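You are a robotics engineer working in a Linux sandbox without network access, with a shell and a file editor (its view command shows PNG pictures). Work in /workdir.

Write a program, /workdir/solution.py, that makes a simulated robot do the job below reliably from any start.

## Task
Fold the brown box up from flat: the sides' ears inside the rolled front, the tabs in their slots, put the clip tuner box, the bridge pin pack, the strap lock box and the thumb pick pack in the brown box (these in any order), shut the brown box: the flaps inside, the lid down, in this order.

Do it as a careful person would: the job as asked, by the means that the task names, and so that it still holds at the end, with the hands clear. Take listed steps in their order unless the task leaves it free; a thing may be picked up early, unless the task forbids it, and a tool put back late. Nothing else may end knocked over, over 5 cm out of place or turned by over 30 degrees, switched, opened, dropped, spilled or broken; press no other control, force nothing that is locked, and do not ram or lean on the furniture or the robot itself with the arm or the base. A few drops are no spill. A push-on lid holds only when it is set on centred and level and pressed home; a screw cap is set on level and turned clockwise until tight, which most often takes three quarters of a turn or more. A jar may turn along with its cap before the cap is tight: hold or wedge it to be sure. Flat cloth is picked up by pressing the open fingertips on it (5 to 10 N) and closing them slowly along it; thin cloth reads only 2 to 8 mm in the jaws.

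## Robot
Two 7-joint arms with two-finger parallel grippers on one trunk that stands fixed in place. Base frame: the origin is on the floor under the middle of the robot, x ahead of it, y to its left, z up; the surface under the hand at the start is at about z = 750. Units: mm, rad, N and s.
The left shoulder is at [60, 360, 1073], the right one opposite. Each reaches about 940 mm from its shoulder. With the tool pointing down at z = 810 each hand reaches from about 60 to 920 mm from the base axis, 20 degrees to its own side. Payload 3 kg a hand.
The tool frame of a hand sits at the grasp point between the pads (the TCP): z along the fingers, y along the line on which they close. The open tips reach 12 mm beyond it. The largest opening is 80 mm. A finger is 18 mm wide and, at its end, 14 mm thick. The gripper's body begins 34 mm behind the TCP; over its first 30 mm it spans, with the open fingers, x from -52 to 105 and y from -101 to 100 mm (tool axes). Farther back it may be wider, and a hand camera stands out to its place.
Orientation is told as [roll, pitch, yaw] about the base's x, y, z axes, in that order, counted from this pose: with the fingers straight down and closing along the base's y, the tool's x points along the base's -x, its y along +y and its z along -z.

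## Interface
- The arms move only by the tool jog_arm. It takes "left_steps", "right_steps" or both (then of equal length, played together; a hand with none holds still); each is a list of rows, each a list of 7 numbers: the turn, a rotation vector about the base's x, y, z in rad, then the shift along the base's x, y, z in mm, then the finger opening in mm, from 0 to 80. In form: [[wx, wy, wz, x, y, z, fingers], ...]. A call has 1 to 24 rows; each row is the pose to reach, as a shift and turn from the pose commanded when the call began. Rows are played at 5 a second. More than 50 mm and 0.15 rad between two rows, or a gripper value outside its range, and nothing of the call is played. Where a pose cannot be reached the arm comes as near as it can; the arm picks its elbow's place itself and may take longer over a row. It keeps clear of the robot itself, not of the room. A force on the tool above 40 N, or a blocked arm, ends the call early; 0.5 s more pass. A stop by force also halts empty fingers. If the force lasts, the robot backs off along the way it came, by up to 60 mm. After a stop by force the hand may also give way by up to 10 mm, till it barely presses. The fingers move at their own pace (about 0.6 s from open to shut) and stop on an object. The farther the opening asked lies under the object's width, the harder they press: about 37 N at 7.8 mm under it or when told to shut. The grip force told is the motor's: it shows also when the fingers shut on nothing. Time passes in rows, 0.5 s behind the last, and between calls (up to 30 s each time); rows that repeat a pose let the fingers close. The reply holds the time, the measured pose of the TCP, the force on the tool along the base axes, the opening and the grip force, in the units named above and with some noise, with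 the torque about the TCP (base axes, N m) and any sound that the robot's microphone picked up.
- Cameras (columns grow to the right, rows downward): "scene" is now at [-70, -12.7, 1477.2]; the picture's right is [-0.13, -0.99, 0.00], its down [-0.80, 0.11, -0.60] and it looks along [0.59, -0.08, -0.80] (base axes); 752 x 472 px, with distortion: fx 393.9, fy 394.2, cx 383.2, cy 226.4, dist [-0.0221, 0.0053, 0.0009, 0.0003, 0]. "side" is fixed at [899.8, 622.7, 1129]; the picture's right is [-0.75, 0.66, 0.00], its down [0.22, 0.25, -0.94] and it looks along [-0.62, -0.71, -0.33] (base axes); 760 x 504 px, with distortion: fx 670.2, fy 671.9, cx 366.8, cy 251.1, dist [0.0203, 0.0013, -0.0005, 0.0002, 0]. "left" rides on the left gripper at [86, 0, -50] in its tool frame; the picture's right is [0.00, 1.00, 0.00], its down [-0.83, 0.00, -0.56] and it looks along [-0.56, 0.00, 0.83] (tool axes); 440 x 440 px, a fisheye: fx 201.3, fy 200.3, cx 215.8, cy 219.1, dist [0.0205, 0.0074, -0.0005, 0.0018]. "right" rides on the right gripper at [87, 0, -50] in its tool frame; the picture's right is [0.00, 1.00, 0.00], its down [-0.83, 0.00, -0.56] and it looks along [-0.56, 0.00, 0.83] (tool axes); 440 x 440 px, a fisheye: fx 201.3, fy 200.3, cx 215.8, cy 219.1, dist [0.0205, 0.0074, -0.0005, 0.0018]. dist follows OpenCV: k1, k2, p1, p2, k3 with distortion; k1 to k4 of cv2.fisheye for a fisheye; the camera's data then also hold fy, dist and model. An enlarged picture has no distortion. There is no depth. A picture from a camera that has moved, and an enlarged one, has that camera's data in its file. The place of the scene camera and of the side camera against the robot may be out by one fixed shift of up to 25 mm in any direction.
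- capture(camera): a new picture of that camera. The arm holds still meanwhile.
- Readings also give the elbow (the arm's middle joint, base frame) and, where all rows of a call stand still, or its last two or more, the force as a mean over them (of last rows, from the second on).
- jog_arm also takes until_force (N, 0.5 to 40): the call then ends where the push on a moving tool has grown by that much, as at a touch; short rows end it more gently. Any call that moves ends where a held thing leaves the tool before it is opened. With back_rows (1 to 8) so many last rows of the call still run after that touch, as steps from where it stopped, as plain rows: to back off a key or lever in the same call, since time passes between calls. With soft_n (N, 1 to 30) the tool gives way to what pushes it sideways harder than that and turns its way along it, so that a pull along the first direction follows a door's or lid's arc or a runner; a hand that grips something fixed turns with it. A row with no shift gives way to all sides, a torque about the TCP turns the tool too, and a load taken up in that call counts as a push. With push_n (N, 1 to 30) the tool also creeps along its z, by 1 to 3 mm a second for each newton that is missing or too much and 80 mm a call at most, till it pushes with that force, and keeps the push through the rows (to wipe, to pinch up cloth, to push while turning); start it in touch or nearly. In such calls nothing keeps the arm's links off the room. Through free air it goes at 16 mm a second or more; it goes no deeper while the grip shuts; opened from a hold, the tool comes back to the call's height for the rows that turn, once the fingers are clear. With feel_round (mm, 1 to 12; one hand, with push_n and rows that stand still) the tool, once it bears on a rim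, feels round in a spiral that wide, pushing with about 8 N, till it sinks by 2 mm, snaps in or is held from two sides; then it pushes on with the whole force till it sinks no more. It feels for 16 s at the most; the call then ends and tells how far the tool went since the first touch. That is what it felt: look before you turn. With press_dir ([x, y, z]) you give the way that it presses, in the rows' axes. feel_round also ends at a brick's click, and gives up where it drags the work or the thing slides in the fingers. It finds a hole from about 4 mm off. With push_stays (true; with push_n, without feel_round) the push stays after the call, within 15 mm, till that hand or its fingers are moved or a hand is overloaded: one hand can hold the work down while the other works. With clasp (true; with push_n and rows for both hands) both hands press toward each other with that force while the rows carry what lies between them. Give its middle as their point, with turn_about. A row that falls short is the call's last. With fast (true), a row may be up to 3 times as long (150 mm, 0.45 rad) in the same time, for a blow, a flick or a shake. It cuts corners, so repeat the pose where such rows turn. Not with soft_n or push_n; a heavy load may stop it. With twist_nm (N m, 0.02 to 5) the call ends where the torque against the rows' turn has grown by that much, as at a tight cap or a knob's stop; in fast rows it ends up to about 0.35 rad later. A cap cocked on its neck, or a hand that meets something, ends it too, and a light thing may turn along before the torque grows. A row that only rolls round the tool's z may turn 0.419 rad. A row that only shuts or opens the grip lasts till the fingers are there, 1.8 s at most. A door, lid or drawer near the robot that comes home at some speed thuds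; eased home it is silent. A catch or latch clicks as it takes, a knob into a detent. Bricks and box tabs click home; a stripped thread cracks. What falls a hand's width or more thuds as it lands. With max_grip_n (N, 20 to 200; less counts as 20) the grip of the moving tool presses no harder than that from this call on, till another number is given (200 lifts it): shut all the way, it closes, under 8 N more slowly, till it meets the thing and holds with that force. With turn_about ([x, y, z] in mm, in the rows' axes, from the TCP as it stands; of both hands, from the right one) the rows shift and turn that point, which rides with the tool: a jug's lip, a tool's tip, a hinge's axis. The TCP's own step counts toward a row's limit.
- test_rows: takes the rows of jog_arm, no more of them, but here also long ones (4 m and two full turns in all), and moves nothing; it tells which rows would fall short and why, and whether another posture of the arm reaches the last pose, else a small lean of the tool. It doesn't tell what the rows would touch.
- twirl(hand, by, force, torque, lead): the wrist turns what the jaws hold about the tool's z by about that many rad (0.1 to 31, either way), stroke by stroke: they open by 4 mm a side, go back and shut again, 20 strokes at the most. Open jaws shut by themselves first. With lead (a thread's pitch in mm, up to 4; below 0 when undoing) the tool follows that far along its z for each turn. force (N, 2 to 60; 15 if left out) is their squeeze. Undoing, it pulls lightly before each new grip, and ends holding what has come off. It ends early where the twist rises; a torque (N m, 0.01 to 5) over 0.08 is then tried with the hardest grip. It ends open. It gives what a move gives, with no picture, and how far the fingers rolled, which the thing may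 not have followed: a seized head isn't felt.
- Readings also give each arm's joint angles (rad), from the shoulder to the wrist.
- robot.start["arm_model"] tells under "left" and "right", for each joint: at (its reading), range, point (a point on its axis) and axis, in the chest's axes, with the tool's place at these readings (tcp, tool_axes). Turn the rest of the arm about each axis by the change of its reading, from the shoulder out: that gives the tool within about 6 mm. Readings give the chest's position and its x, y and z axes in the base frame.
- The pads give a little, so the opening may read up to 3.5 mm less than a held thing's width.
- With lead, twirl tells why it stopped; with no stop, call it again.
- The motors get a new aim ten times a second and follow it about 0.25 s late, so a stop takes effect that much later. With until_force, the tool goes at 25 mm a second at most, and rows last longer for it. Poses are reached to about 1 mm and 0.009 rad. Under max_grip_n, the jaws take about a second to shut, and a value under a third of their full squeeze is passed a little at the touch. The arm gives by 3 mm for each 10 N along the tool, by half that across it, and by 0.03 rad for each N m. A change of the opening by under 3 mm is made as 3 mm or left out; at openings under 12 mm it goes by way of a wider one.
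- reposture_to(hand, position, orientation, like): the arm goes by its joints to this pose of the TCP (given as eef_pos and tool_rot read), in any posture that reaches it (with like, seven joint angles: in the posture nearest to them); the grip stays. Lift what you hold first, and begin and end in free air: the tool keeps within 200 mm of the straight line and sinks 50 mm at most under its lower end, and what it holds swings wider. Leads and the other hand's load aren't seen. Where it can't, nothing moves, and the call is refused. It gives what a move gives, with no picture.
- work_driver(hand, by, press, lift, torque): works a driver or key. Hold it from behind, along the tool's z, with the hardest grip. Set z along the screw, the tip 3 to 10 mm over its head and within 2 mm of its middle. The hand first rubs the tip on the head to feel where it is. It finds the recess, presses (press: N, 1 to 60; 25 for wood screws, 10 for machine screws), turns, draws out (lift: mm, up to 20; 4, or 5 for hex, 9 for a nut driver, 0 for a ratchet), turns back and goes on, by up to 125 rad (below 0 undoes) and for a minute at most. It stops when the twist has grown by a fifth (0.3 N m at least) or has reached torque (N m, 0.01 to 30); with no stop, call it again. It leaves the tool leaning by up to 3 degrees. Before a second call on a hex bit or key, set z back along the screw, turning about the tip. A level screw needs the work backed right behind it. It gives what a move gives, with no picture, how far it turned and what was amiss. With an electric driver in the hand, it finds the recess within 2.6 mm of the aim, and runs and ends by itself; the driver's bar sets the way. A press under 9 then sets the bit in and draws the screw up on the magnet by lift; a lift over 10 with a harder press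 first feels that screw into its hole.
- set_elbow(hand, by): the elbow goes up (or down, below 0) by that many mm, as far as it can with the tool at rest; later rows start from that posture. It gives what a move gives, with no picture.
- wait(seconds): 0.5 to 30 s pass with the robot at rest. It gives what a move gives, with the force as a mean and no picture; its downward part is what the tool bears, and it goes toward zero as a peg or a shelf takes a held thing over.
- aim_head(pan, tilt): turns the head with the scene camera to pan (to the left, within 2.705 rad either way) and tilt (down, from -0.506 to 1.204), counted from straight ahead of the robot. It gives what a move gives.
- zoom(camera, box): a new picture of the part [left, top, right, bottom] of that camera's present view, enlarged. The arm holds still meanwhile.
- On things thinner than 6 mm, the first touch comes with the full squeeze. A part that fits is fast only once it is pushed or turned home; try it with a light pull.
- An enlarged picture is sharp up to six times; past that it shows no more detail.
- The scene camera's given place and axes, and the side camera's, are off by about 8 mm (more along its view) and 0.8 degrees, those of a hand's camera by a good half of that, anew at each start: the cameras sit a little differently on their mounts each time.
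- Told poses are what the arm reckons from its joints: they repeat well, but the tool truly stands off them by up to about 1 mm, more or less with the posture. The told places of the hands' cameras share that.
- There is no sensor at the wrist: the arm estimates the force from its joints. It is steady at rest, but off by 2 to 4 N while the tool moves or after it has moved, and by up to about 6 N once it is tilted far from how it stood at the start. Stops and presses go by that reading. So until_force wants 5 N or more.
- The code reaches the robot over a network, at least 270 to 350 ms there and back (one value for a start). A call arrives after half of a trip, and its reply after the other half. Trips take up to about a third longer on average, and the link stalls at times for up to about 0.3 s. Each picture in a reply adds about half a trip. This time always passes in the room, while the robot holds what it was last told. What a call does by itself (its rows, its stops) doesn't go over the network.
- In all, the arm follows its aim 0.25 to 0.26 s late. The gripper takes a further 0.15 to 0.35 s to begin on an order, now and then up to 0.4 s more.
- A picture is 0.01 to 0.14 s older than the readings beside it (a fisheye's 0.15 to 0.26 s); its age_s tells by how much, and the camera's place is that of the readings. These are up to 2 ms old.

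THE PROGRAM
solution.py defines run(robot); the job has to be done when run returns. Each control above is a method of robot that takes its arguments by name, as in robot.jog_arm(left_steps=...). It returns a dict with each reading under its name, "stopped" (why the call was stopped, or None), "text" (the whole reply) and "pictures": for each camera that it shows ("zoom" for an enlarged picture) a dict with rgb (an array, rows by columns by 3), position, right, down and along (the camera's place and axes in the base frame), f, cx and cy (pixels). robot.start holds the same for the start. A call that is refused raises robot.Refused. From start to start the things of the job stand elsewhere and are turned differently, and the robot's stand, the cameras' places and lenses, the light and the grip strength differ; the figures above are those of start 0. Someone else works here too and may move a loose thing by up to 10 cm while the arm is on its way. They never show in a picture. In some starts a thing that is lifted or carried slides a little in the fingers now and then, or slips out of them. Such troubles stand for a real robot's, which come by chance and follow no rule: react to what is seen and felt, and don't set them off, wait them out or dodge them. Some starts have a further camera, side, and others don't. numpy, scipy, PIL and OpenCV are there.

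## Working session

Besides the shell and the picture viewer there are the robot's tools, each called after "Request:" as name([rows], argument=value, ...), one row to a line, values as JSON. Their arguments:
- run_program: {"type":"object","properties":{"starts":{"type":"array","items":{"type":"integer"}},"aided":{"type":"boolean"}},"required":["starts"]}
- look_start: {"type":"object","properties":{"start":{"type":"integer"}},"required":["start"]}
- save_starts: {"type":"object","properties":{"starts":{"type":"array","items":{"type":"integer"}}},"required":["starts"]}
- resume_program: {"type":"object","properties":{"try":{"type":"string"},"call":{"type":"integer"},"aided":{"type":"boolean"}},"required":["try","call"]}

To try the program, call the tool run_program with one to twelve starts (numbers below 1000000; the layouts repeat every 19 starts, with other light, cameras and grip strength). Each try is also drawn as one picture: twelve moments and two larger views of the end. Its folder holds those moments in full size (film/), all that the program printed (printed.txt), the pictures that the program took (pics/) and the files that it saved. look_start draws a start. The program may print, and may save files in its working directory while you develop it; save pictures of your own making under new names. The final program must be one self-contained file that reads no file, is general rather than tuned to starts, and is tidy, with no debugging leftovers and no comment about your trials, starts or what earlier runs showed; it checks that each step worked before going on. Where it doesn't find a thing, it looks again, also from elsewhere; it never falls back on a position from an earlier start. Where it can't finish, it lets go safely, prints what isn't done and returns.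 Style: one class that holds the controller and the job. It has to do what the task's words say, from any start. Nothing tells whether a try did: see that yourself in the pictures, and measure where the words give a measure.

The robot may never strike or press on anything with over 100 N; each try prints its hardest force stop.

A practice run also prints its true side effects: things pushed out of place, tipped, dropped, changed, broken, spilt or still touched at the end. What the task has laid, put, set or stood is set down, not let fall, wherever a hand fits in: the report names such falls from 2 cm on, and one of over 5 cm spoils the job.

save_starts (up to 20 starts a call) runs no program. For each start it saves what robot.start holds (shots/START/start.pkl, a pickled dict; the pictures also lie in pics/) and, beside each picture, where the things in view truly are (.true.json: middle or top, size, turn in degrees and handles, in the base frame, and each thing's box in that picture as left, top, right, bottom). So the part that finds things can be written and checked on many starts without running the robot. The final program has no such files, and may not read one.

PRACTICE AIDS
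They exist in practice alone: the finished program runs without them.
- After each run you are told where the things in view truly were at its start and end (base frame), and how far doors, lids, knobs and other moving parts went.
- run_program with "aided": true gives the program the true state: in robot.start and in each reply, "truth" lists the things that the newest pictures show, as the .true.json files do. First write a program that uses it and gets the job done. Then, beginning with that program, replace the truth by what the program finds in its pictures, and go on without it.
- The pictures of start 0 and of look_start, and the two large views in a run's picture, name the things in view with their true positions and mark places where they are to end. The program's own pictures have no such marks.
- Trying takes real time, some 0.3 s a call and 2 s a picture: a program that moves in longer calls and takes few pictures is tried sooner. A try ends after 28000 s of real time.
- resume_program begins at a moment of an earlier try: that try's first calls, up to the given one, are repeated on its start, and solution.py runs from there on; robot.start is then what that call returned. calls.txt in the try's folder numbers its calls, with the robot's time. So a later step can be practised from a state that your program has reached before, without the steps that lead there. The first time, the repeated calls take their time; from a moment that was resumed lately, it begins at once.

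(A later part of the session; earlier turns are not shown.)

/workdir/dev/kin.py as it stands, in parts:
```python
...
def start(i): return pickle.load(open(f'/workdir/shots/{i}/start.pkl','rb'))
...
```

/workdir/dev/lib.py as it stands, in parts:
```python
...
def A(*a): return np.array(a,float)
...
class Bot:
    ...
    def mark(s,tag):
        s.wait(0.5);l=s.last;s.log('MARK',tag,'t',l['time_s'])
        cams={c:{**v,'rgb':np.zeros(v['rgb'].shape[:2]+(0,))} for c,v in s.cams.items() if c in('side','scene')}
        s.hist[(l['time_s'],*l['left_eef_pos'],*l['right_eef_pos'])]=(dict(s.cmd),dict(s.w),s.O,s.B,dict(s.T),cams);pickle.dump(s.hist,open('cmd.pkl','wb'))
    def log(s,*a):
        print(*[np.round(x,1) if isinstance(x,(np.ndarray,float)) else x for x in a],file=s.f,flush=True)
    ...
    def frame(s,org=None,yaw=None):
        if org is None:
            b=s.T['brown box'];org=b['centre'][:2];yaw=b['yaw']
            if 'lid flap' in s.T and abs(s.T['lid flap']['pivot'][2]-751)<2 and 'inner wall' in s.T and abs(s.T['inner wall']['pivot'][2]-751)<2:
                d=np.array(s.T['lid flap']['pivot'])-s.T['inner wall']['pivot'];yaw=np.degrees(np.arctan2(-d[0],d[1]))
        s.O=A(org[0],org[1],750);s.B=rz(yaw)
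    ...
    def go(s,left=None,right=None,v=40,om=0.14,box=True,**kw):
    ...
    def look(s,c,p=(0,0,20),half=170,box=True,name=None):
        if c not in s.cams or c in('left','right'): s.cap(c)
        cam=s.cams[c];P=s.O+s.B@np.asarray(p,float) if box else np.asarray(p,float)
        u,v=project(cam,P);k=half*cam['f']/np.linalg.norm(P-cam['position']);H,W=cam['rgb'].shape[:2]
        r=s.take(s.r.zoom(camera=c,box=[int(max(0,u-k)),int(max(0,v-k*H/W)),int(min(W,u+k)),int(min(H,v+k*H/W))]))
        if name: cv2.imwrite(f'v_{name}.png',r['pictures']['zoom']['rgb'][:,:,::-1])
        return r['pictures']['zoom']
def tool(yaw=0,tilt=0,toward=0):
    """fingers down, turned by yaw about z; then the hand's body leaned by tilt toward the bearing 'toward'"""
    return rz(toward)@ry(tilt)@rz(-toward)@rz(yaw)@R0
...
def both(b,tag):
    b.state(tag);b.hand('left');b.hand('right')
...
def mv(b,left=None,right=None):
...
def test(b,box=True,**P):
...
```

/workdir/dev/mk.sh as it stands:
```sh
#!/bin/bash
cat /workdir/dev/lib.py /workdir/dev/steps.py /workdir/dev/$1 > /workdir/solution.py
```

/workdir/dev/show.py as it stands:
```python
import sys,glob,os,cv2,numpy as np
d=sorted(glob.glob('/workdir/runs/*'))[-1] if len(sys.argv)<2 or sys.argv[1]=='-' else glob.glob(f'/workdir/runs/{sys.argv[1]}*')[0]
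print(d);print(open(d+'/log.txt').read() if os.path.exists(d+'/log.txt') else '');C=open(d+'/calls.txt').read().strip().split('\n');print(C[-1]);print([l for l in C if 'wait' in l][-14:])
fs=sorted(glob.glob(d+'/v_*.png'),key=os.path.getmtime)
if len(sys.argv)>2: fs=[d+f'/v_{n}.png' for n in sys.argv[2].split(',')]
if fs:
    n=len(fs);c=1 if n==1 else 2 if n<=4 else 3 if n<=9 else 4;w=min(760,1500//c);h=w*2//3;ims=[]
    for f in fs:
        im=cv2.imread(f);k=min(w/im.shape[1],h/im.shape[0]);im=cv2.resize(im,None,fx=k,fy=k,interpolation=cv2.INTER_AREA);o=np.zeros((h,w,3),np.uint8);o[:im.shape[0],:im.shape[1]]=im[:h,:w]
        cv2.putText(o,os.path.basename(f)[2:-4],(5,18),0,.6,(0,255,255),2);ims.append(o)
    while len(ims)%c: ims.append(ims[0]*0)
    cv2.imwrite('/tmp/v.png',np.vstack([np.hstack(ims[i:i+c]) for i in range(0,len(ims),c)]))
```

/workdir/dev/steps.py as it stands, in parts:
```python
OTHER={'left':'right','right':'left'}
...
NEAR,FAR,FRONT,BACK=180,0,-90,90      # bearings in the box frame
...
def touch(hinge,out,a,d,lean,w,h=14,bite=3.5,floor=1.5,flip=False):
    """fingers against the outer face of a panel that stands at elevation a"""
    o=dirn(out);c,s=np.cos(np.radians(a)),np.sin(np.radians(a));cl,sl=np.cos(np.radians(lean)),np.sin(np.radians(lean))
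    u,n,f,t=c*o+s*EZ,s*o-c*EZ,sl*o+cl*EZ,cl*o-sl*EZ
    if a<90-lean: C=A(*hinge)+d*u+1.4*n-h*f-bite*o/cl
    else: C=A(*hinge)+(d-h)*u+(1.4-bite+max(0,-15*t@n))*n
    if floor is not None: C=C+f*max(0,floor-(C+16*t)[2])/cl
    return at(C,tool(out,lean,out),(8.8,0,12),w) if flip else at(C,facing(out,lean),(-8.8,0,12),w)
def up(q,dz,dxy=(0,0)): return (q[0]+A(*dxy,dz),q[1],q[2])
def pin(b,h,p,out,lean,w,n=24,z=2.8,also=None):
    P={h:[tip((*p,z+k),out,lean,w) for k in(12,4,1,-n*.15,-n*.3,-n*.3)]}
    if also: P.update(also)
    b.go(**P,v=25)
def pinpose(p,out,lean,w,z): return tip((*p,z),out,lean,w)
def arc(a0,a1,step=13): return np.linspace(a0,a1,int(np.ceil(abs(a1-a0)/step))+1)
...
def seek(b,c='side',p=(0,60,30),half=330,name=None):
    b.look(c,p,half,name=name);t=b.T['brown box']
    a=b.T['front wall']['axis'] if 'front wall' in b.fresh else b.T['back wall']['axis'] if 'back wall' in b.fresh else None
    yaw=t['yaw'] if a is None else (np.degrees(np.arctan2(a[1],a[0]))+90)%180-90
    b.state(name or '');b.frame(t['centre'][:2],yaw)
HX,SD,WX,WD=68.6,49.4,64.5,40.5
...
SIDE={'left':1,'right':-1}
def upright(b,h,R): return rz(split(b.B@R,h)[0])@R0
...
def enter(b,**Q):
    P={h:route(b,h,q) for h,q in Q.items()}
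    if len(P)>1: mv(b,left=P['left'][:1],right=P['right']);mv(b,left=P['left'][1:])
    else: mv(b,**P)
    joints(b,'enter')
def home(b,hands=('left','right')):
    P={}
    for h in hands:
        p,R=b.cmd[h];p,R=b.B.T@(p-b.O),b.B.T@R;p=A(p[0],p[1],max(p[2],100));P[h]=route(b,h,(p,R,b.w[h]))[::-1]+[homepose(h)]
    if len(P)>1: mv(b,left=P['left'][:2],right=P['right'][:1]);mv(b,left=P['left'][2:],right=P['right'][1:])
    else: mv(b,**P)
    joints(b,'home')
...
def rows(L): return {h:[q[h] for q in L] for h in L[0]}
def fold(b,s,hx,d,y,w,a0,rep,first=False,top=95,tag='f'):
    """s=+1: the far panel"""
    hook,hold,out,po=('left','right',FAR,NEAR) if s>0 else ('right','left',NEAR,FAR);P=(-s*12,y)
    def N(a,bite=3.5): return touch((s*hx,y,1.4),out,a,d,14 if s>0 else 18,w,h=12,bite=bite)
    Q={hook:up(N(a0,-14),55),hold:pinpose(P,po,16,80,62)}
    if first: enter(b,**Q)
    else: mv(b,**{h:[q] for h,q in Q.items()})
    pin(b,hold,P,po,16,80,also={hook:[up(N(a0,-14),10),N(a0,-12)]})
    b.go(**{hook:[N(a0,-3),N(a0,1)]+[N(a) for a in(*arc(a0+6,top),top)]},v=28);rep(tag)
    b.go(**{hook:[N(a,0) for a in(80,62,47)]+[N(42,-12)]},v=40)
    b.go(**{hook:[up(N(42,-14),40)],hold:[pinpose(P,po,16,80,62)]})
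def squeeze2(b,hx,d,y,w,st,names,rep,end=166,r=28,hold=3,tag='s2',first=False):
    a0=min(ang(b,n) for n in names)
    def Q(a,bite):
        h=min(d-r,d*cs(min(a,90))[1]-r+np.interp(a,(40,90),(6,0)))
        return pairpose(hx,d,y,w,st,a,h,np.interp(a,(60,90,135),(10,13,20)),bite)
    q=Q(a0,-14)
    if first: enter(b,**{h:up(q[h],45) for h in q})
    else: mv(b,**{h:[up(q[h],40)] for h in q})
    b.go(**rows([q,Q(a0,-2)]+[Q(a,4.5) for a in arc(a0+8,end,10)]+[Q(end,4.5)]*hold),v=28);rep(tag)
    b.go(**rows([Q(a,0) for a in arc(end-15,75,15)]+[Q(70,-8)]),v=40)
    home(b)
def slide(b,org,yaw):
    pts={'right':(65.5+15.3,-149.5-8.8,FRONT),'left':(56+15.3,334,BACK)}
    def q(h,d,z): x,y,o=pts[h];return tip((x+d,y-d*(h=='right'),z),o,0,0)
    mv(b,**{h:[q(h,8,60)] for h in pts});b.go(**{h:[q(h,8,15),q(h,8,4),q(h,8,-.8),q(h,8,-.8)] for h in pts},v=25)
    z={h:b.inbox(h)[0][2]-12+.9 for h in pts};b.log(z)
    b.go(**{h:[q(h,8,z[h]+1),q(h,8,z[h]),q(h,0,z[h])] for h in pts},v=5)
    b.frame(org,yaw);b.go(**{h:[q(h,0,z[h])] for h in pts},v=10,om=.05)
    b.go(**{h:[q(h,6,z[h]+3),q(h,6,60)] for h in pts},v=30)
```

View /workdir/start0/pics/000_scene.png

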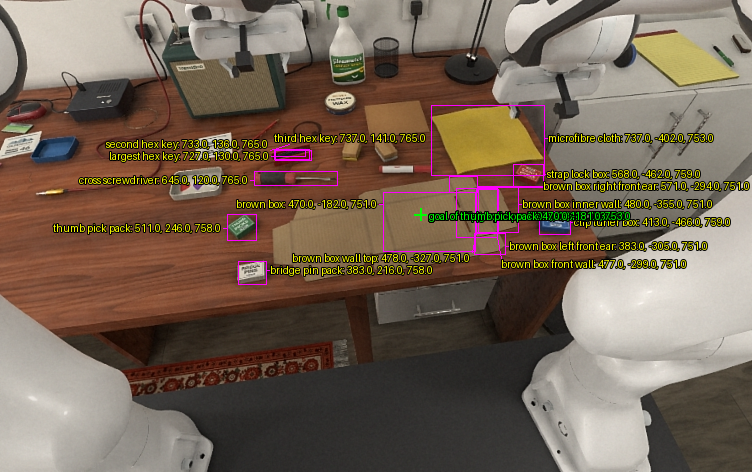

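View /tmp/v.png

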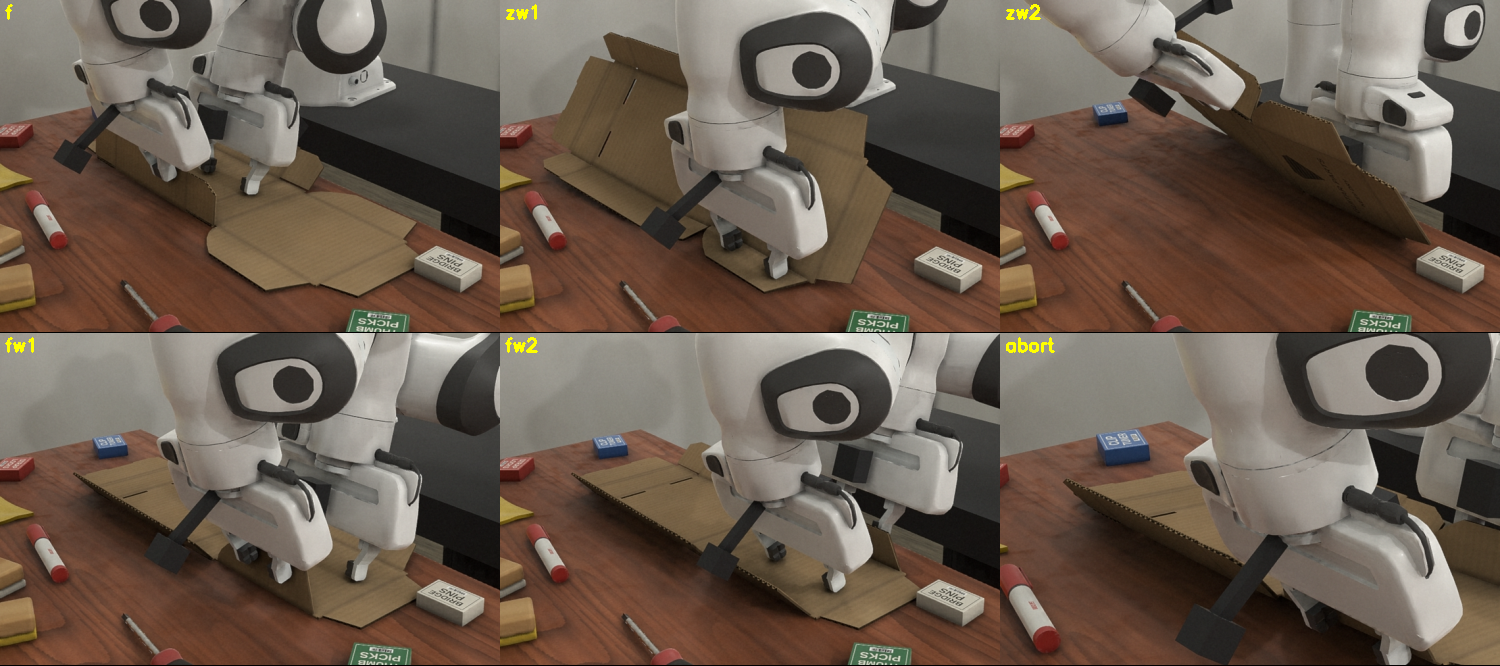

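```bash
cd /workdir/dev; cat steps_old.py | sed -n '/def ear/,/^def [a-d,f-z]/p'; python3 - <<'E'
import re
s=open('steps.py').read()
i=s.index('def fold(');j=s.index('def squeeze2(');k=s.index('def slide(')
new='''def fold(b,s,hx,d,y,w,a0,rep,first=False,top=95,tag='f',px=12,hold=1,zc=62):
    """s=+1: the far panel"""
    hook,hand,out,po=('left','right',FAR,NEAR) if s>0 else ('right','left',NEAR,FAR);P=(-s*px,y);lp=18 if s>0 else 16
    def N(a,bite=3.5): return touch((s*hx,y,1.4),out,a,d,np.interp(a,(70,125),(14,20) if s>0 else (18,21)),w,h=np.interp(a,(100,150),(12,7)),bite=bite)
    Q={hook:up(N(a0,-14),zc-7),hand:pinpose(P,po,lp,80,zc)}
    if first: enter(b,**Q)
    else: mv(b,**{h:[q] for h,q in Q.items()})
    pin(b,hand,P,po,lp,80,also={hook:[up(N(a0,-14),10),N(a0,-12)]})
    b.go(**{hook:[N(a0,-3),N(a0,1)]+[N(a) for a in arc(a0+6,top)]+[N(top)]*hold},v=28);rep(tag)
    rest=top*.52-4
    b.go(**{hook:[N(a,0) for a in arc(top-14,rest,17)]+[N(rest-4,-12)]},v=40)
    q=N(rest-4,-14);b.go(**{hook:[up(q,max(10,zc+14-q[0][2]))],hand:[pinpose(P,po,lp,80,zc)]})
'''
open('steps.py','w').write(s[:i]+new+s[k:])
E
cat > e10.py <<'E'
def main(b):
    def rep(t): b.look('side',(0,120,50),300,name=t);both(b,t)
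    fold(b,1,WX,WD,240,40,20,rep,True,tag='fw1',top=160,px=16,hold=8);fold(b,-1,WX,WD,240,40,20,rep,tag='fw2',top=160,px=16,hold=8);home(b);seek(b,p=(0,160,30),name='wfree');b.mark('fw')
    fold(b,1,HX,SD,20,40,50,rep,True,tag='fs1',top=160,px=35,hold=8,zc=70);fold(b,-1,HX,SD,20,40,44,rep,tag='fs2',top=160,px=35,hold=8,zc=70);home(b);seek(b,name='free');b.mark('fs')
E
./mk.sh e10.py
```

```text
def ear(b,g,f,rep=None,top=163):
    """g: side (+1 far), f: end (+1 back)"""
    R=tool(90);pts=finger_pts(0,26)@R.T
    def P(a,z=22,off=0,r=38):
        t=np.radians(a);u=A(-g*np.sin(t),f*np.cos(t),0);n=A(g*np.cos(t),f*np.sin(t),0)
        c=A(g*68.6,f*88.2,z+12)+r*u+n*(1.4+off-(pts@n).min());return (c,R,0)
    b.go(right=[P(0,62,10)]);b.go(right=[P(0,22,10)],v=25)
    b.go(right=[P(a) for a in list(np.arange(0,top,20))+[top,top,top]],v=16)
    if rep: rep('ear')
    b.go(right=[P(top-25),P(top-50,35),P(top-60,62)],v=25)

def chord(hx,d,th):
```

Request:
resume_program(try="044_start0", call=65, aided=true)

```text
start 0: the program ran to its end; ended at 143 s after 11 calls; force stops 0; side effects: order box lid is still touched; order box left dust is still touched; picture: runs/045_start0/film.png
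truly, at the start (base frame, mm): brown box middle [470.0, -182.0, 751.0], turned 3.0 degrees; clip tuner box middle [413.0, -466.0, 759.0], turned -106.0 degrees; brown box inside top [470.0, -181.0, 753.0], turned 3.0 degrees; bridge pin pack middle [383.0, 216.0, 758.0], turned -86.0 degrees; strap lock box middle [568.0, -462.0, 759.0], turned 48.0 degrees; thumb pick pack middle [511.0, 246.0, 758.0], turned -52.0 degrees; brown box inner wall middle [480.0, -355.0, 751.0], turned to 0.0 degrees (shut 90.0, open 0.0); brown box wall top middle [478.0, -327.0, 751.0], turned to -0.0 degrees (shut 90.0, open 0.0); brown box right front ear middle [571.0, -294.0, 751.0], turned to -0.0 degrees (shut 90.0, open 0.0); brown box front wall middle [477.0, -299.0, 751.0], turned to -0.0 degrees (shut 90.0, open 0.0); cross screwdriver middle [645.0, 120.0, 765.0], turned -97.0 degrees; brown box left front ear middle [383.0, -305.0, 751.0], turned to -0.0 degrees (shut 90.0, open 0.0); largest hex key middle [727.0, 130.0, 765.0], turned to -0.0 degrees (shut 0.0, open 180.0); microfibre cloth middle [737.0, -402.0, 753.0], its own corners [[602.0, -290.0, 753.0], [623.0, -528.0, 754.0], [864.0, -509.0, 753.0], [843.0, -271.0, 753.0]], 100% lying open; second hex key middle [733.0, 136.0, 765.0], turned to -0.0 degrees (shut 0.0, open 180.0); third hex key middle [737.0, 141.0, 765.0], turned to -0.0 degrees (shut 0.0, open 180.0)
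truly, at the end (base frame, mm): brown box middle [438.0, -173.0, 753.0], turned 2.0 degrees; clip tuner box middle [413.0, -466.0, 759.0], turned -106.0 degrees; brown box inside top [438.0, -172.0, 755.0], turned 2.0 degrees; bridge pin pack middle [383.0, 216.0, 758.0], turned -86.0 degrees; strap lock box middle [568.0, -462.0, 759.0], turned 48.0 degrees; thumb pick pack middle [511.0, 246.0, 758.0], turned -52.0 degrees; brown box left lid wing middle [372.0, 57.0, 770.0], turned to 105.9 degrees (shut 90.0, open 0.0); brown box lid middle [432.0, 55.0, 751.0], turned to 0.1 degrees (shut 90.0, open 0.0); brown box right lid wing middle [496.0, 60.0, 771.0], turned to 90.2 degrees (shut 90.0, open 0.0); brown box lid flap middle [429.0, 162.0, 752.0], turned to 0.3 degrees (shut 90.0, open 0.0); brown box back wall middle [435.0, -57.0, 751.0], turned to 0.9 degrees (shut 90.0, open 0.0); brown box left back ear middle [348.0, -59.0, 769.0], turned to 1.3 degrees (shut 90.0, open 0.0); brown box right back ear middle [519.0, -54.0, 770.0], turned to 1.2 degrees (shut 90.0, open 0.0); cross screwdriver middle [645.0, 120.0, 765.0], turned -97.0 degrees; brown box left side middle [351.0, -175.0, 771.0], turned to 43.9 degrees (shut 90.0, open 0.0); brown box right side middle [523.0, -171.0, 772.0], turned to 49.6 degrees (shut 90.0, open 0.0)
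truly, parts that move: brown box inner wall turns from 90 (shut) to 0 (open) degrees: 0 at the start, 0 to 0.1 on the way, 0.1 at the end; brown box wall top turns from 90 (shut) to 0 (open) degrees: -0 at the start, -0 to -0 on the way, 0 at the end; brown box right front ear turns from 90 (shut) to 0 (open) degrees: -0 at the start, -0 to 0.2 on the way, 0.2 at the end; brown box front wall turns from 90 (shut) to 0 (open) degrees: -0 at the start, -0 to 0.9 on the way, 0.5 at the end; brown box left front ear turns from 90 (shut) to 0 (open) degrees: -0 at the start, -0 to -0 on the way, -0 at the end; largest hex key turns from 0 (shut) to 180 (open) degrees: -0 at the start, -0 to -0 on the way, -0 at the end; second hex key turns from 0 (shut) to 180 (open) degrees: -0 at the start, -0 to -0 on the way, -0 at the end; third hex key turns from 0 (shut) to 180 (open) degrees: -0 at the start, -0 to -0 on the way, -0 at the end
```

```bash
cd /workdir/dev; python3 show.py
```

```text
/workdir/runs/045_start0
resumed uns/044_start0/cmd.pkl 117.1
  J enter 122.9 -0.2 0.7 0.7 1.9 -0.4 0.9 -2.4 | -1.1 -0.9 2.1 2.2 1.1 0.5 0.3 |
  S fw1 rliwi=161 li=0 lliwi=18 lifl=0 bawa=1 rbaea=1 lbaea=1 rsi=50 lsi=44 box[0. 0. 3.] y2.0 t1
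  H  left [ 46.9 239.6  22.2] w 39.7 F [ 4.9 -1.1  7.9] q56 [-0.384, 0.803]
  H  right [-20.  240.3  17. ] w 79.7 F [-5.  -2.5 22.2] q56 [1.222, 0.405]
  !  ['right hand out of reach, approached as far as the arm can: row 11 (row 11: the arm would meet the other arm; short by 9.0 mm and 0.017 rad)']
  S ABORT lliwi=106 li=0 rliwi=90 lifl=0 bawa=1 lbaea=1 rbaea=1 lsi=44 rsi=50 box[ 2. -0.  3.] y2.0 t1
  H  left [ 21.5 239.   16.8] w 79.4 F [-0.5 -0.2 21.6] q56 [-0.442, 0.67]
  H  right [-68.  241.   37.5] w 39.7 F [-6.8  0.2  2.5] q56 [1.208, 0.394]

76 142.7 s zoom
['7 11.4 s wait', '19 30.8 s wait', '31 54.5 s wait', '43 74.5 s wait', '54 95.5 s wait', '65 117.1 s wait']
```

View /tmp/v.png

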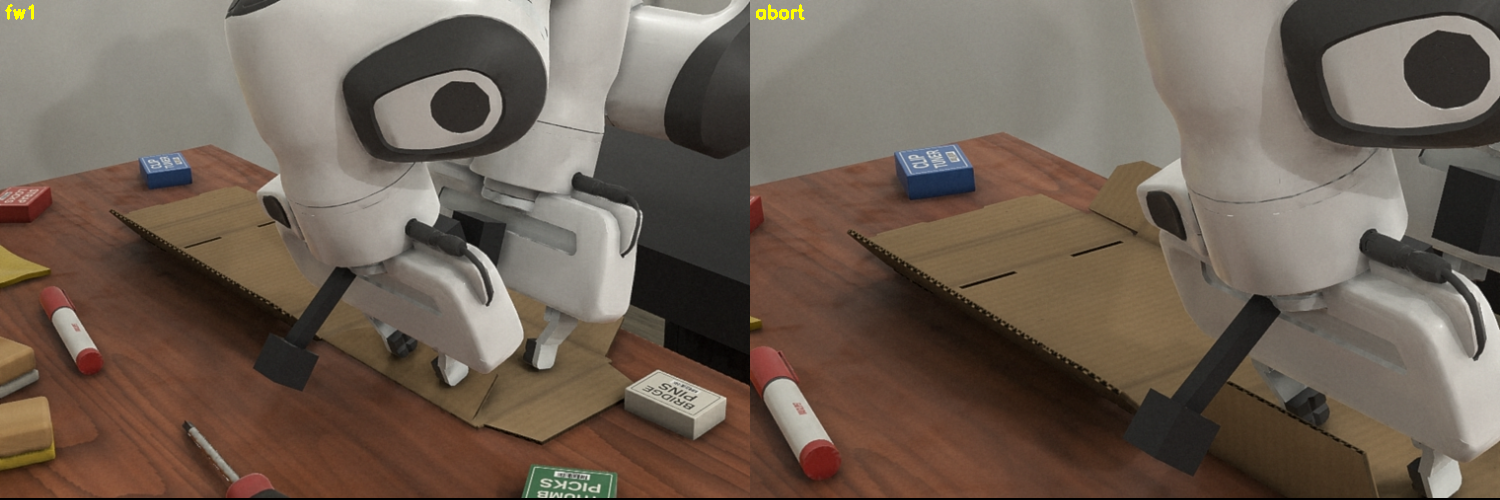

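```bash
cd /workdir/dev; ls /workdir/runs/045_start0; cat kin.py; tail -5 /workdir/runs/045_start0/calls.txt; python3 -c "
from kin import *
s=start(0)
import json;print(json.dumps(s['arm_model']['right'])[:1500])"
```

```text
calls.txt
film
film.png
log.txt
pics
printed.txt
solution.py
v_abort.png
v_fw1.png
import pickle,json,numpy as np
from lib import *
def start(i): return pickle.load(open(f'/workdir/shots/{i}/start.pkl','rb'))
def truth(i):
    import glob
    T={}
    for f in glob.glob(f'/workdir/shots/{i}/pics/*.true.json'):
        for t in json.load(open(f))['things']: T[t['name']]=t
    return T
class Arm:
    def __init__(s,S,h):
        m=S['arm_model'][h];s.m=m;s.at,s.rng,s.pt,s.ax=(np.array(m[k],float) for k in('at','range','point','axis'));s.ax/=np.linalg.norm(s.ax,axis=1)[:,None]
        s.tcp=np.array(m['tcp']);s.R=np.array(m['tool_axes']).T;s.C=np.array(S['chest position']);s.CA=np.array(S['chest axes']).T
    def fk(s,q):
        R=s.CA;t=s.C;P=[];Z=[]
        for k in range(7):
            P.append(R@s.pt[k]+t);Z.append(R@s.ax[k]);Q=rv(s.ax[k]*(q[k]-s.at[k]));t=t+R@(s.pt[k]-Q@s.pt[k]);R=R@Q
        p=R@s.tcp+t;J=np.array([[*np.cross(z,p-o)/300,*z] for o,z in zip(P,Z)]).T
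        return p,R@s.R,J,np.array(P)
    def ik(s,q,p,R,n=60):
        for i in range(n):
            a,Q,J,_=s.fk(q);e=np.r_[(p-a)/300,lg(R@Q.T)];k=np.linalg.norm(e)
            if k<1e-4: break
            q=q+J.T@np.linalg.solve(J@J.T+1e-3*np.eye(6),e*min(1,.2/k))
        return q,k
72 135.1 s jog_arm
73 137.1 s jog_arm
74 139.3 s jog_arm
75 142.4 s jog_arm
76 142.7 s zoom
{"at": [-0.12095, -0.0733, 0.0199, 2.40471, 0.00192, 0.80983, -0.10263], "range": [[-2.86234, 2.86234], [-1.72788, 1.72788], [-2.86234, 2.86234], [0.10472, 3.03687], [-2.86234, 2.86234], [-0.57596, 3.12414], [-3.64774, 2.07694]], "point": [[60.0, -360.0, 0.0], [60.0, -360.0, 0.0], [37.0, -357.2, 315.2], [118.9, -365.5, 321.2], [452.2, -399.6, 116.2], [452.2, -399.6, 116.2], [539.8, -408.6, 9.2]], "axis": [[0.0, 0.0, 1.0], [0.1207, 0.9927, 0.0], [-0.0727, 0.0088, 0.9973], [0.1009, 0.9949, -0.0015], [0.7206, -0.0741, -0.6894], [0.1022, 0.9948, -0.0001], [0.0003, -0.0001, -1.0]], "slides": [false, false, false, false, false, false, false], "tcp": [539.8, -408.6, -90.8], "tool_axes": [[-1.0, -0.0002, -0.0003], [-0.0002, 1.0, -0.0001], [0.0003, -0.0001, -1.0]]}
```

```bash
cd /workdir/dev; cat > e11.py <<'E'
import re
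def main(b):
    O=b.O.copy()
    for X in (380,440,570):
      for yb,hx,d in((-140,HX,SD),(-100,HX,SD),(50,WX,WD),(100,WX,WD)):
        for near in('right','left'):
          far=OTHER[near]
          if near=='left' and yb<0: continue
          res=[]
          for s in(1,-1):
            b.frame((X,yb),0)
            hook,hand,out,po=(far,near,FAR,NEAR) if s>0 else (near,far,NEAR,FAR);lp=18 if s>0 else 16
            def N(a,bite=3.5): return touch((s*hx,0,1.4),out,a,d,np.interp(a,(70,125),(14,20) if s>0 else (18,21)),40,h=np.interp(a,(100,150),(12,7)),bite=bite)
            for px in(0,10,20,30,45):
                Q={hook:[up(N(20,-14),60),N(20),N(70),N(110),N(160)],hand:[pinpose((-s*px,0),po,lp,80,z) for z in(60,3,3,3,3)]}
                P={}
                for h,L in Q.items():
                    p,R,w=L[0];U=upright(b,h,R);sg=SIDE[h]
                    mid=tool(90*-sg,0,0)
                    P[h]=[(A(40,sg*230,180),mid,w),((A(-30,sg*110,140) if h==near else A(p[0]+25,sg*170,140)),U,w)]+L
                t=test(b,**P)
                ok='short' not in t or 'none' in t.lower()[:30]
                if px==0 and X==380 and yb==-140: b.log(t[:400])
                m=re.findall(r'(left|right) hand|row (\d+): ([^;]*);',t)
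                if ok: break
                last=t
            res.append(f's{s}: px={px} '+('ok' if ok else 'FAIL')+('' if px==0 else ' <'+last[:150].replace('\n',' ')+'>'))
          b.log(X,yb,near,*res)
E
./mk.sh e11.py
```

```text
(no output)
```

Request:
resume_program(try="044_start0", call=65, aided=true)

```text
start 0: the program ran to its end; ended at 148 s after 94 calls; force stops 0; side effects: none; picture: runs/046_start0/film.png
truly, at the start (base frame, mm): brown box middle [470.0, -182.0, 751.0], turned 3.0 degrees; clip tuner box middle [413.0, -466.0, 759.0], turned -106.0 degrees; brown box inside top [470.0, -181.0, 753.0], turned 3.0 degrees; bridge pin pack middle [383.0, 216.0, 758.0], turned -86.0 degrees; strap lock box middle [568.0, -462.0, 759.0], turned 48.0 degrees; thumb pick pack middle [511.0, 246.0, 758.0], turned -52.0 degrees; brown box inner wall middle [480.0, -355.0, 751.0], turned to 0.0 degrees (shut 90.0, open 0.0); brown box wall top middle [478.0, -327.0, 751.0], turned to -0.0 degrees (shut 90.0, open 0.0); brown box right front ear middle [571.0, -294.0, 751.0], turned to -0.0 degrees (shut 90.0, open 0.0); brown box front wall middle [477.0, -299.0, 751.0], turned to -0.0 degrees (shut 90.0, open 0.0); cross screwdriver middle [645.0, 120.0, 765.0], turned -97.0 degrees; brown box left front ear middle [383.0, -305.0, 751.0], turned to -0.0 degrees (shut 90.0, open 0.0); largest hex key middle [727.0, 130.0, 765.0], turned to -0.0 degrees (shut 0.0, open 180.0); microfibre cloth middle [737.0, -402.0, 753.0], its own corners [[602.0, -290.0, 753.0], [623.0, -528.0, 754.0], [864.0, -509.0, 753.0], [843.0, -271.0, 753.0]], 100% lying open; second hex key middle [733.0, 136.0, 765.0], turned to -0.0 degrees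 (shut 0.0, open 180.0); third hex key middle [737.0, 141.0, 765.0], turned to -0.0 degrees (shut 0.0, open 180.0)
truly, at the end (base frame, mm): brown box middle [436.0, -173.0, 751.0], turned 2.0 degrees; clip tuner box middle [413.0, -466.0, 759.0], turned -106.0 degrees; brown box inside top [436.0, -171.0, 753.0], turned 2.0 degrees; bridge pin pack middle [383.0, 216.0, 758.0], turned -86.0 degrees; strap lock box middle [568.0, -462.0, 759.0], turned 48.0 degrees; thumb pick pack middle [511.0, 246.0, 758.0], turned -52.0 degrees; brown box right front ear middle [525.0, -288.0, 771.0], turned to 0.2 degrees (shut 90.0, open 0.0); brown box inner wall middle [441.0, -346.0, 752.0], turned to 0.1 degrees (shut 90.0, open 0.0); brown box wall top middle [441.0, -318.0, 752.0], turned to 0.0 degrees (shut 90.0, open 0.0); brown box lid flap middle [426.0, 162.0, 752.0], turned to 0.3 degrees (shut 90.0, open 0.0); brown box front wall middle [440.0, -290.0, 752.0], turned to 0.5 degrees (shut 90.0, open 0.0); brown box left front ear middle [353.0, -293.0, 769.0], turned to -0.0 degrees (shut 90.0, open 0.0); brown box right lid wing middle [513.0, 61.0, 758.0], turned to 18.2 degrees (shut 90.0, open 0.0); brown box lid middle [430.0, 55.0, 752.0], turned to -1.4 degrees (shut 90.0, open 0.0); brown box right side middle [522.0, -171.0, 771.0], turned to 49.6 degrees (shut 90.0, open 0.0); cross screwdriver middle [645.0, 120.0, 765.0], turned -97.0 degrees
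truly, parts that move: brown box inner wall turns from 90 (shut) to 0 (open) degrees: 0 at the start, 0 to 0.1 on the way, 0.1 at the end; brown box wall top turns from 90 (shut) to 0 (open) degrees: -0 at the start, -0 to -0 on the way, 0 at the end; brown box right front ear turns from 90 (shut) to 0 (open) degrees: -0 at the start, -0 to 0.2 on the way, 0.2 at the end; brown box front wall turns from 90 (shut) to 0 (open) degrees: -0 at the start, -0 to 0.5 on the way, 0.5 at the end; brown box left front ear turns from 90 (shut) to 0 (open) degrees: -0 at the start, -0 to -0 on the way, -0 at the end; largest hex key turns from 0 (shut) to 180 (open) degrees: -0 at the start, -0 to -0 on the way, -0 at the end; second hex key turns from 0 (shut) to 180 (open) degrees: -0 at the start, -0 to -0 on the way, -0 at the end; third hex key turns from 0 (shut) to 180 (open) degrees: -0 at the start, -0 to -0 on the way, -0 at the end
```

```bash
cd /workdir/dev; python3 show.py | cut -c1-420
```

```text
/workdir/runs/046_start0
resumed uns/044_start0/cmd.pkl 117.1
every row is in reach
right hand would fall short: row 7 (row 7: the arm would meet the other arm; short by 13.0 mm and 0.0 rad; another posture of the arm reaches the last pose)
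380 -140 right s1: px=0 ok s-1: px=10 ok <right hand would fall short: row 7 (row 7: the arm would meet the other arm; short by 13.0 mm and 0.0 rad; another posture of the arm reaches the last>
380 -100 right s1: px=0 ok s-1: px=20 ok <right hand would fall short: row 7 (row 7: the arm would meet the other arm; short by 11.0 mm and 0.0 rad; another posture of the arm reaches the last>
380 50 right s1: px=0 ok s-1: px=30 ok <right hand would fall short: row 7 (row 7: the arm would meet the other arm; short by 17.0 mm and 0.017 rad; another posture of the arm reaches the la>
380 50 left s1: px=0 ok s-1: px=10 ok <left hand would fall short: row 7 (row 7: the arm would meet the other arm; short by 25.0 mm and 0.017 rad; another posture of the arm reaches the las>
380 100 right s1: px=0 ok s-1: px=30 ok <right hand would fall short: row 7 (row 7: the arm would meet the other arm; short by 24.0 mm and 0.017 rad; another posture of the arm reaches the la>
380 100 left s1: px=0 ok s-1: px=10 ok <left hand would fall short: row 3, 7 (row 3: the arm would meet the other arm; short by 61.0 mm and 0.122 rad; another posture of the arm reaches the >
440 -140 right s1: px=0 ok s-1: px=10 ok <right hand would fall short: row 7 (row 7: the arm would meet the other arm; short by 21.0 mm and 0.017 rad; another posture of the arm reaches the la>
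440 -100 right s1: px=0 ok s-1: px=20 ok <right hand would fall short: row 7 (row 7: the arm would meet the other arm; short by 9.0 mm and 0.0 rad; another posture of the arm reaches the last >
440 50 right s1: px=0 ok s-1: px=30 ok <right hand would fall short: row 7 (row 7: the arm would meet the other arm; short by 14.0 mm and 0.0 rad; another posture of the arm reaches the last>
440 50 left s1: px=0 ok s-1: px=10 ok <left hand would fall short: row 7 (row 7: the arm would meet the other arm; short by 12.0 mm and 0.0 rad; another posture of the arm reaches the last >
440 100 right s1: px=0 ok s-1: px=30 ok <right hand would fall short: row 7 (row 7: the arm would meet the other arm; short by 20.0 mm and 0.017 rad; another posture of the arm reaches the la>
440 100 left s1: px=10 ok <left hand would fall short: row 3 (row 3: the arm would meet the other arm; short by 12.0 mm and 0.035 rad; another posture of the arm reaches the las> s-1: px=20 ok <left hand would fall short: row 6, 7 (row 6: the arm would meet the other arm; short by 18.0 mm and 0.035 rad; another posture of the arm reaches the >
570 -140 right s1: px=45 FAIL <left hand would fall short: row 3, 4, 5, 6 (row 3: the arm is stretched; short by 85.0 mm and 0.122 rad; another posture of the arm reaches the last p> s-1: px=30 ok <right hand would fall short: row 7 (row 7: the arm would meet the other arm; short by 26.0 mm and 0.017 rad; another posture of the arm reaches the la>
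570 -100 right s1: px=45 FAIL <left hand would fall short: row 3, 4 (row 3: the arm is stretched; short by 50.0 mm and 0.07 rad; another posture of the arm reaches the last pose)> s-1: px=30 ok <right hand would fall short: row 7 (row 7: the arm would meet the other arm; short by 23.0 mm and 0.017 rad; another posture of the arm reaches the la>
570 50 right s1: px=20 ok <left hand would fall short: row 7 (row 7: the arm would meet the other arm; short by 17.0 mm and 0.017 rad; another posture of the arm reaches the las> s-1: px=30 ok <right hand would fall short: row 7 (row 7: the arm would meet the other arm; short by 21.0 mm and 0.017 rad; another posture of the arm reaches the la>
570 50 left s1: px=20 ok <right hand would fall short: row 7 (row 7: the arm would meet the other arm; short by 9.0 mm and 0.017 rad; another posture of the arm reaches the las> s-1: px=20 ok <left hand would fall short: row 7 (row 7: the arm would meet the other arm; short by 26.0 mm and 0.017 rad; another posture of the arm reaches the las>
570 100 right s1: px=20 ok <left hand would fall short: row 7 (row 7: the arm would meet the other arm; short by 17.0 mm and 0.017 rad; another posture of the arm reaches the las> s-1: px=30 ok <right hand would fall short: row 7 (row 7: the arm would meet the other arm; short by 24.0 mm and 0.017 rad; another posture of the arm reaches the la>
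570 100 left s1: px=45 FAIL <right hand would fall short: row 3, 4 (row 3: the arm is stretched; short by 34.0 mm and 0.052 rad; another posture of the arm reaches the last pose)> s-1: px=20 ok <left hand would fall short: row 7 (row 7: the arm would meet the other arm; short by 25.0 mm and 0.017 rad; another posture of the arm reaches the las>

159 148.3 s test_rows
['7 11.4 s wait', '19 30.8 s wait', '31 54.5 s wait', '43 74.5 s wait', '54 95.5 s wait', '65 117.1 s wait']
```

```bash
cd /workdir/dev; cat > e11.py <<'E'
import re
def main(b):
    for X,yb,hx,d in((377,-130,HX,SD),(377,80,WX,WD),(377,160,WX,WD),(430,-130,HX,SD),(430,80,WX,WD),(430,160,WX,WD),(430,240,WX,WD),(465,-130,HX,SD),(542,-25,HX,SD),(542,190,WX,WD)):
          near,far='right','left'
          res=[]
          for s in(1,-1):
            b.frame((X,yb),0)
            hook,hand,out,po=(far,near,FAR,NEAR) if s>0 else (near,far,NEAR,FAR);lp=18 if s>0 else 16
            def N(a,bite=3.5): return touch((s*hx,SIDE[hook]*23,1.4),out,a,d,np.interp(a,(70,125),(14,20) if s>0 else (18,21)),40,h=np.interp(a,(100,150),(12,7)),bite=bite)
            for px in(0,8,16,24,32):
                Q={hook:[up(N(20,-14),60),N(20),N(70),N(110),N(160)],hand:[pinpose((-s*px,SIDE[hand]*23),po,lp,80,z) for z in(60,3,3,3,3)]}
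                P={}
                for h,L in Q.items():
                    p,R,w=L[0];U=upright(b,h,R);sg=SIDE[h]
                    mid=tool(90*-sg,0,0)
                    P[h]=[(A(40,sg*230,180),mid,w),((A(-30,sg*110,140) if h==near else A(p[0]+25,sg*170,140)),U,w)]+L
                t=test(b,**P)
                ok='short' not in t
                if ok: break
                last=t
            res.append(f's{s}: px={px} '+('ok' if ok else 'FAIL')+('' if px==0 else ' <'+last[:110].replace('\n',' ').replace('hand would fall short','')+'>'))
          b.log(X,yb,near,*res)
E
./mk.sh e11.py
```

```text
(no output)
```

Request:
resume_program(try="044_start0", call=65)

```text
start 0: the program ran to its end; ended at 130 s after 39 calls; force stops 0; side effects: none; picture: runs/047_start0/film.png
truly, at the start (base frame, mm): brown box middle [470.0, -182.0, 751.0], turned 3.0 degrees; clip tuner box middle [413.0, -466.0, 759.0], turned -106.0 degrees; brown box inside top [470.0, -181.0, 753.0], turned 3.0 degrees; bridge pin pack middle [383.0, 216.0, 758.0], turned -86.0 degrees; strap lock box middle [568.0, -462.0, 759.0], turned 48.0 degrees; thumb pick pack middle [511.0, 246.0, 758.0], turned -52.0 degrees; brown box inner wall middle [480.0, -355.0, 751.0], turned to 0.0 degrees (shut 90.0, open 0.0); brown box wall top middle [478.0, -327.0, 751.0], turned to -0.0 degrees (shut 90.0, open 0.0); brown box right front ear middle [571.0, -294.0, 751.0], turned to -0.0 degrees (shut 90.0, open 0.0); brown box front wall middle [477.0, -299.0, 751.0], turned to -0.0 degrees (shut 90.0, open 0.0); cross screwdriver middle [645.0, 120.0, 765.0], turned -97.0 degrees; brown box left front ear middle [383.0, -305.0, 751.0], turned to -0.0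 degrees (shut 90.0, open 0.0); largest hex key middle [727.0, 130.0, 765.0], turned to -0.0 degrees (shut 0.0, open 180.0); microfibre cloth middle [737.0, -402.0, 753.0], its own corners [[602.0, -290.0, 753.0], [623.0, -528.0, 754.0], [864.0, -509.0, 753.0], [843.0, -271.0, 753.0]], 100% lying open; second hex key middle [733.0, 136.0, 765.0], turned to -0.0 degrees (shut 0.0, open 180.0); third hex key middle [737.0, 141.0, 765.0], turned to -0.0 degrees (shut 0.0, open 180.0)
truly, at the end (base frame, mm): brown box middle [436.0, -173.0, 751.0], turned 2.0 degrees; clip tuner box middle [413.0, -466.0, 759.0], turned -106.0 degrees; brown box inside top [436.0, -171.0, 753.0], turned 2.0 degrees; bridge pin pack middle [383.0, 216.0, 758.0], turned -86.0 degrees; strap lock box middle [568.0, -462.0, 759.0], turned 48.0 degrees; thumb pick pack middle [511.0, 246.0, 758.0], turned -52.0 degrees; brown box right front ear middle [525.0, -288.0, 771.0], turned to 0.2 degrees (shut 90.0, open 0.0); brown box inner wall middle [441.0, -346.0, 752.0], turned to 0.1 degrees (shut 90.0, open 0.0); brown box wall top middle [441.0, -318.0, 752.0], turned to 0.0 degrees (shut 90.0, open 0.0); brown box lid flap middle [426.0, 162.0, 752.0], turned to 0.3 degrees (shut 90.0, open 0.0); brown box front wall middle [440.0, -290.0, 752.0], turned to 0.5 degrees (shut 90.0, open 0.0); brown box left front ear middle [353.0, -293.0, 769.0], turned to -0.0 degrees (shut 90.0, open 0.0); brown box right lid wing middle [513.0, 61.0, 758.0], turned to 18.2 degrees (shut 90.0, open 0.0); brown box lid middle [430.0, 55.0, 752.0], turned to -1.4 degrees (shut 90.0, open 0.0); brown box right side middle [522.0, -171.0, 771.0], turned to 49.6 degrees (shut 90.0, open 0.0); cross screwdriver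 middle [645.0, 120.0, 765.0], turned -97.0 degrees
truly, parts that move: brown box inner wall turns from 90 (shut) to 0 (open) degrees: 0 at the start, 0 to 0.1 on the way, 0.1 at the end; brown box wall top turns from 90 (shut) to 0 (open) degrees: -0 at the start, -0 to -0 on the way, 0 at the end; brown box right front ear turns from 90 (shut) to 0 (open) degrees: -0 at the start, -0 to 0.2 on the way, 0.2 at the end; brown box front wall turns from 90 (shut) to 0 (open) degrees: -0 at the start, -0 to 0.5 on the way, 0.5 at the end; brown box left front ear turns from 90 (shut) to 0 (open) degrees: -0 at the start, -0 to -0 on the way, -0 at the end; largest hex key turns from 0 (shut) to 180 (open) degrees: -0 at the start, -0 to -0 on the way, -0 at the end; second hex key turns from 0 (shut) to 180 (open) degrees: -0 at the start, -0 to -0 on the way, -0 at the end; third hex key turns from 0 (shut) to 180 (open) degrees: -0 at the start, -0 to -0 on the way, -0 at the end
```

```bash
cd /workdir/dev; python3 show.py | cut -c1-420
```

```text
/workdir/runs/047_start0
resumed uns/044_start0/cmd.pkl 117.1
377 -130 right s1: px=0 ok s-1: px=32 FAIL <right : row 3 (row 3: joint 4 at its end (1 is at the shoulder); short by 58.0 mm and 0.1>
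377 80 right s1: px=0 ok s-1: px=16 ok <right : row 7 (row 7: the arm would meet the other arm; short by 23.0 mm and 0.017 rad; a>
377 160 right s1: px=0 ok s-1: px=24 ok <right : row 7 (row 7: the arm would meet the other arm; short by 21.0 mm and 0.017 rad; a>
430 -130 right s1: px=0 ok s-1: px=0 ok
430 80 right s1: px=0 ok s-1: px=16 ok <right : row 7 (row 7: the arm would meet the other arm; short by 15.0 mm and 0.0 rad; ano>
430 160 right s1: px=0 ok s-1: px=24 ok <right : row 7 (row 7: the arm would meet the other arm; short by 14.0 mm and 0.0 rad; ano>
430 240 right s1: px=0 ok s-1: px=16 ok <right : row 7 (row 7: the arm would meet the other arm; short by 3.0 mm and 0.0 rad; anot>
465 -130 right s1: px=0 ok s-1: px=0 ok
542 -25 right s1: px=0 ok s-1: px=0 ok
542 190 right s1: px=0 ok s-1: px=24 ok <right : row 7 (row 7: the arm would meet the other arm; short by 15.0 mm and 0.0 rad; no >

104 130.0 s test_rows
['7 11.4 s wait', '19 30.8 s wait', '31 54.5 s wait', '43 74.5 s wait', '54 95.5 s wait', '65 117.1 s wait']
```

```bash
cd /workdir/dev; python3 - <<'E'
s=open('steps.py').read()
s=s.replace("P=(-s*px,y);lp=18 if s>0 else 16","P=(-s*px,y+SIDE[hand]*st);y=y+SIDE[hook]*st;lp=18 if s>0 else 16").replace("px=12,hold=1,zc=62):","px=12,hold=1,zc=62,st=0,wp=80):")
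s=s.replace("pinpose(P,po,lp,80,zc)","pinpose(P,po,lp,wp,zc)").replace("pin(b,hand,P,po,lp,80,","pin(b,hand,P,po,lp,wp,")
open('steps.py','w').write(s)
E
cat > e10.py <<'E'
def main(b):
    def rep(t): b.look('side',(0,120,50),300,name=t);both(b,t)
    fold(b,-1,WX,WD,240,20,20,rep,True,tag='fw2',top=158,px=26,hold=6,st=23,wp=60);fold(b,1,WX,WD,240,20,20,rep,tag='fw1',top=158,px=12,hold=6,st=23,wp=60);home(b);seek(b,p=(0,160,30),name='wfree');b.mark('fw')
    fold(b,-1,HX,SD,15,40,44,rep,True,tag='fs2',top=158,px=22,hold=6,zc=70,st=23);fold(b,1,HX,SD,15,40,50,rep,tag='fs1',top=158,px=12,hold=6,zc=70,st=23);home(b);seek(b,name='free');b.mark('fs')
E
./mk.sh e10.py
```

```text
(no output)
```

Request:
resume_program(try="044_start0", call=65, aided=true)

```text
start 0: the program ran to its end; ended at 188 s after 34 calls; force stops 0; side effects: none; picture: runs/048_start0/film.png
truly, at the start (base frame, mm): brown box middle [470.0, -182.0, 751.0], turned 3.0 degrees; clip tuner box middle [413.0, -466.0, 759.0], turned -106.0 degrees; brown box inside top [470.0, -181.0, 753.0], turned 3.0 degrees; bridge pin pack middle [383.0, 216.0, 758.0], turned -86.0 degrees; strap lock box middle [568.0, -462.0, 759.0], turned 48.0 degrees; thumb pick pack middle [511.0, 246.0, 758.0], turned -52.0 degrees; brown box inner wall middle [480.0, -355.0, 751.0], turned to 0.0 degrees (shut 90.0, open 0.0); brown box wall top middle [478.0, -327.0, 751.0], turned to -0.0 degrees (shut 90.0, open 0.0); brown box right front ear middle [571.0, -294.0, 751.0], turned to -0.0 degrees (shut 90.0, open 0.0); brown box front wall middle [477.0, -299.0, 751.0], turned to -0.0 degrees (shut 90.0, open 0.0); cross screwdriver middle [645.0, 120.0, 765.0], turned -97.0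 degrees; brown box left front ear middle [383.0, -305.0, 751.0], turned to -0.0 degrees (shut 90.0, open 0.0); largest hex key middle [727.0, 130.0, 765.0], turned to -0.0 degrees (shut 0.0, open 180.0); microfibre cloth middle [737.0, -402.0, 753.0], its own corners [[602.0, -290.0, 753.0], [623.0, -528.0, 754.0], [864.0, -509.0, 753.0], [843.0, -271.0, 753.0]], 100% lying open; second hex key middle [733.0, 136.0, 765.0], turned to -0.0 degrees (shut 0.0, open 180.0); third hex key middle [737.0, 141.0, 765.0], turned to -0.0 degrees (shut 0.0, open 180.0)
truly, at the end (base frame, mm): brown box middle [443.0, -173.0, 751.0], turned 3.0 degrees; clip tuner box middle [413.0, -466.0, 759.0], turned -106.0 degrees; brown box inside top [443.0, -172.0, 753.0], turned 3.0 degrees; bridge pin pack middle [383.0, 216.0, 758.0], turned -86.0 degrees; strap lock box middle [568.0, -462.0, 759.0], turned 48.0 degrees; thumb pick pack middle [511.0, 246.0, 758.0], turned -52.0 degrees; brown box right front ear middle [534.0, -284.0, 775.0], turned to -26.2 degrees (shut 90.0, open 0.0); brown box inner wall middle [452.0, -346.0, 752.0], turned to 0.1 degrees (shut 90.0, open 0.0); brown box wall top middle [450.0, -318.0, 752.0], turned to -0.0 degrees (shut 90.0, open 0.0); brown box lid flap middle [426.0, 161.0, 755.0], turned to 0.3 degrees (shut 90.0, open 0.0); brown box front wall middle [449.0, -290.0, 752.0], turned to 0.0 degrees (shut 90.0, open 0.0); brown box left front ear middle [363.0, -291.0, 775.0], turned to -29.1 degrees (shut 90.0, open 0.0); brown box right lid wing middle [496.0, 61.0, 773.0], turned to 88.5 degrees (shut 90.0, open 0.0); brown box lid middle [432.0, 55.0, 754.0], turned to -1.0 degrees (shut 90.0, open 0.0); brown box left lid wing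 middle [366.0, 54.0, 773.0], turned to 87.7 degrees (shut 90.0, open 0.0); brown box right side middle [515.0, -170.0, 776.0], turned to 82.2 degrees (shut 90.0, open 0.0)
truly, parts that move: brown box inner wall turns from 90 (shut) to 0 (open) degrees: 0 at the start, 0 to 0.1 on the way, 0.1 at the end; brown box wall top turns from 90 (shut) to 0 (open) degrees: -0 at the start, -0 to -0 on the way, -0 at the end; brown box right front ear turns from 90 (shut) to 0 (open) degrees: -0 at the start, -54.8 to 0.2 on the way, -26.2 at the end; brown box front wall turns from 90 (shut) to 0 (open) degrees: -0 at the start, -0 to 0.5 on the way, 0 at the end; brown box left front ear turns from 90 (shut) to 0 (open) degrees: -0 at the start, -62.3 to -0 on the way, -29.1 at the end; largest hex key turns from 0 (shut) to 180 (open) degrees: -0 at the start, -0 to -0 on the way, -0 at the end; second hex key turns from 0 (shut) to 180 (open) degrees: -0 at the start, -0 to -0 on the way, -0 at the end; third hex key turns from 0 (shut) to 180 (open) degrees: -0 at the start, -0 to -0 on the way, -0 at the end
```

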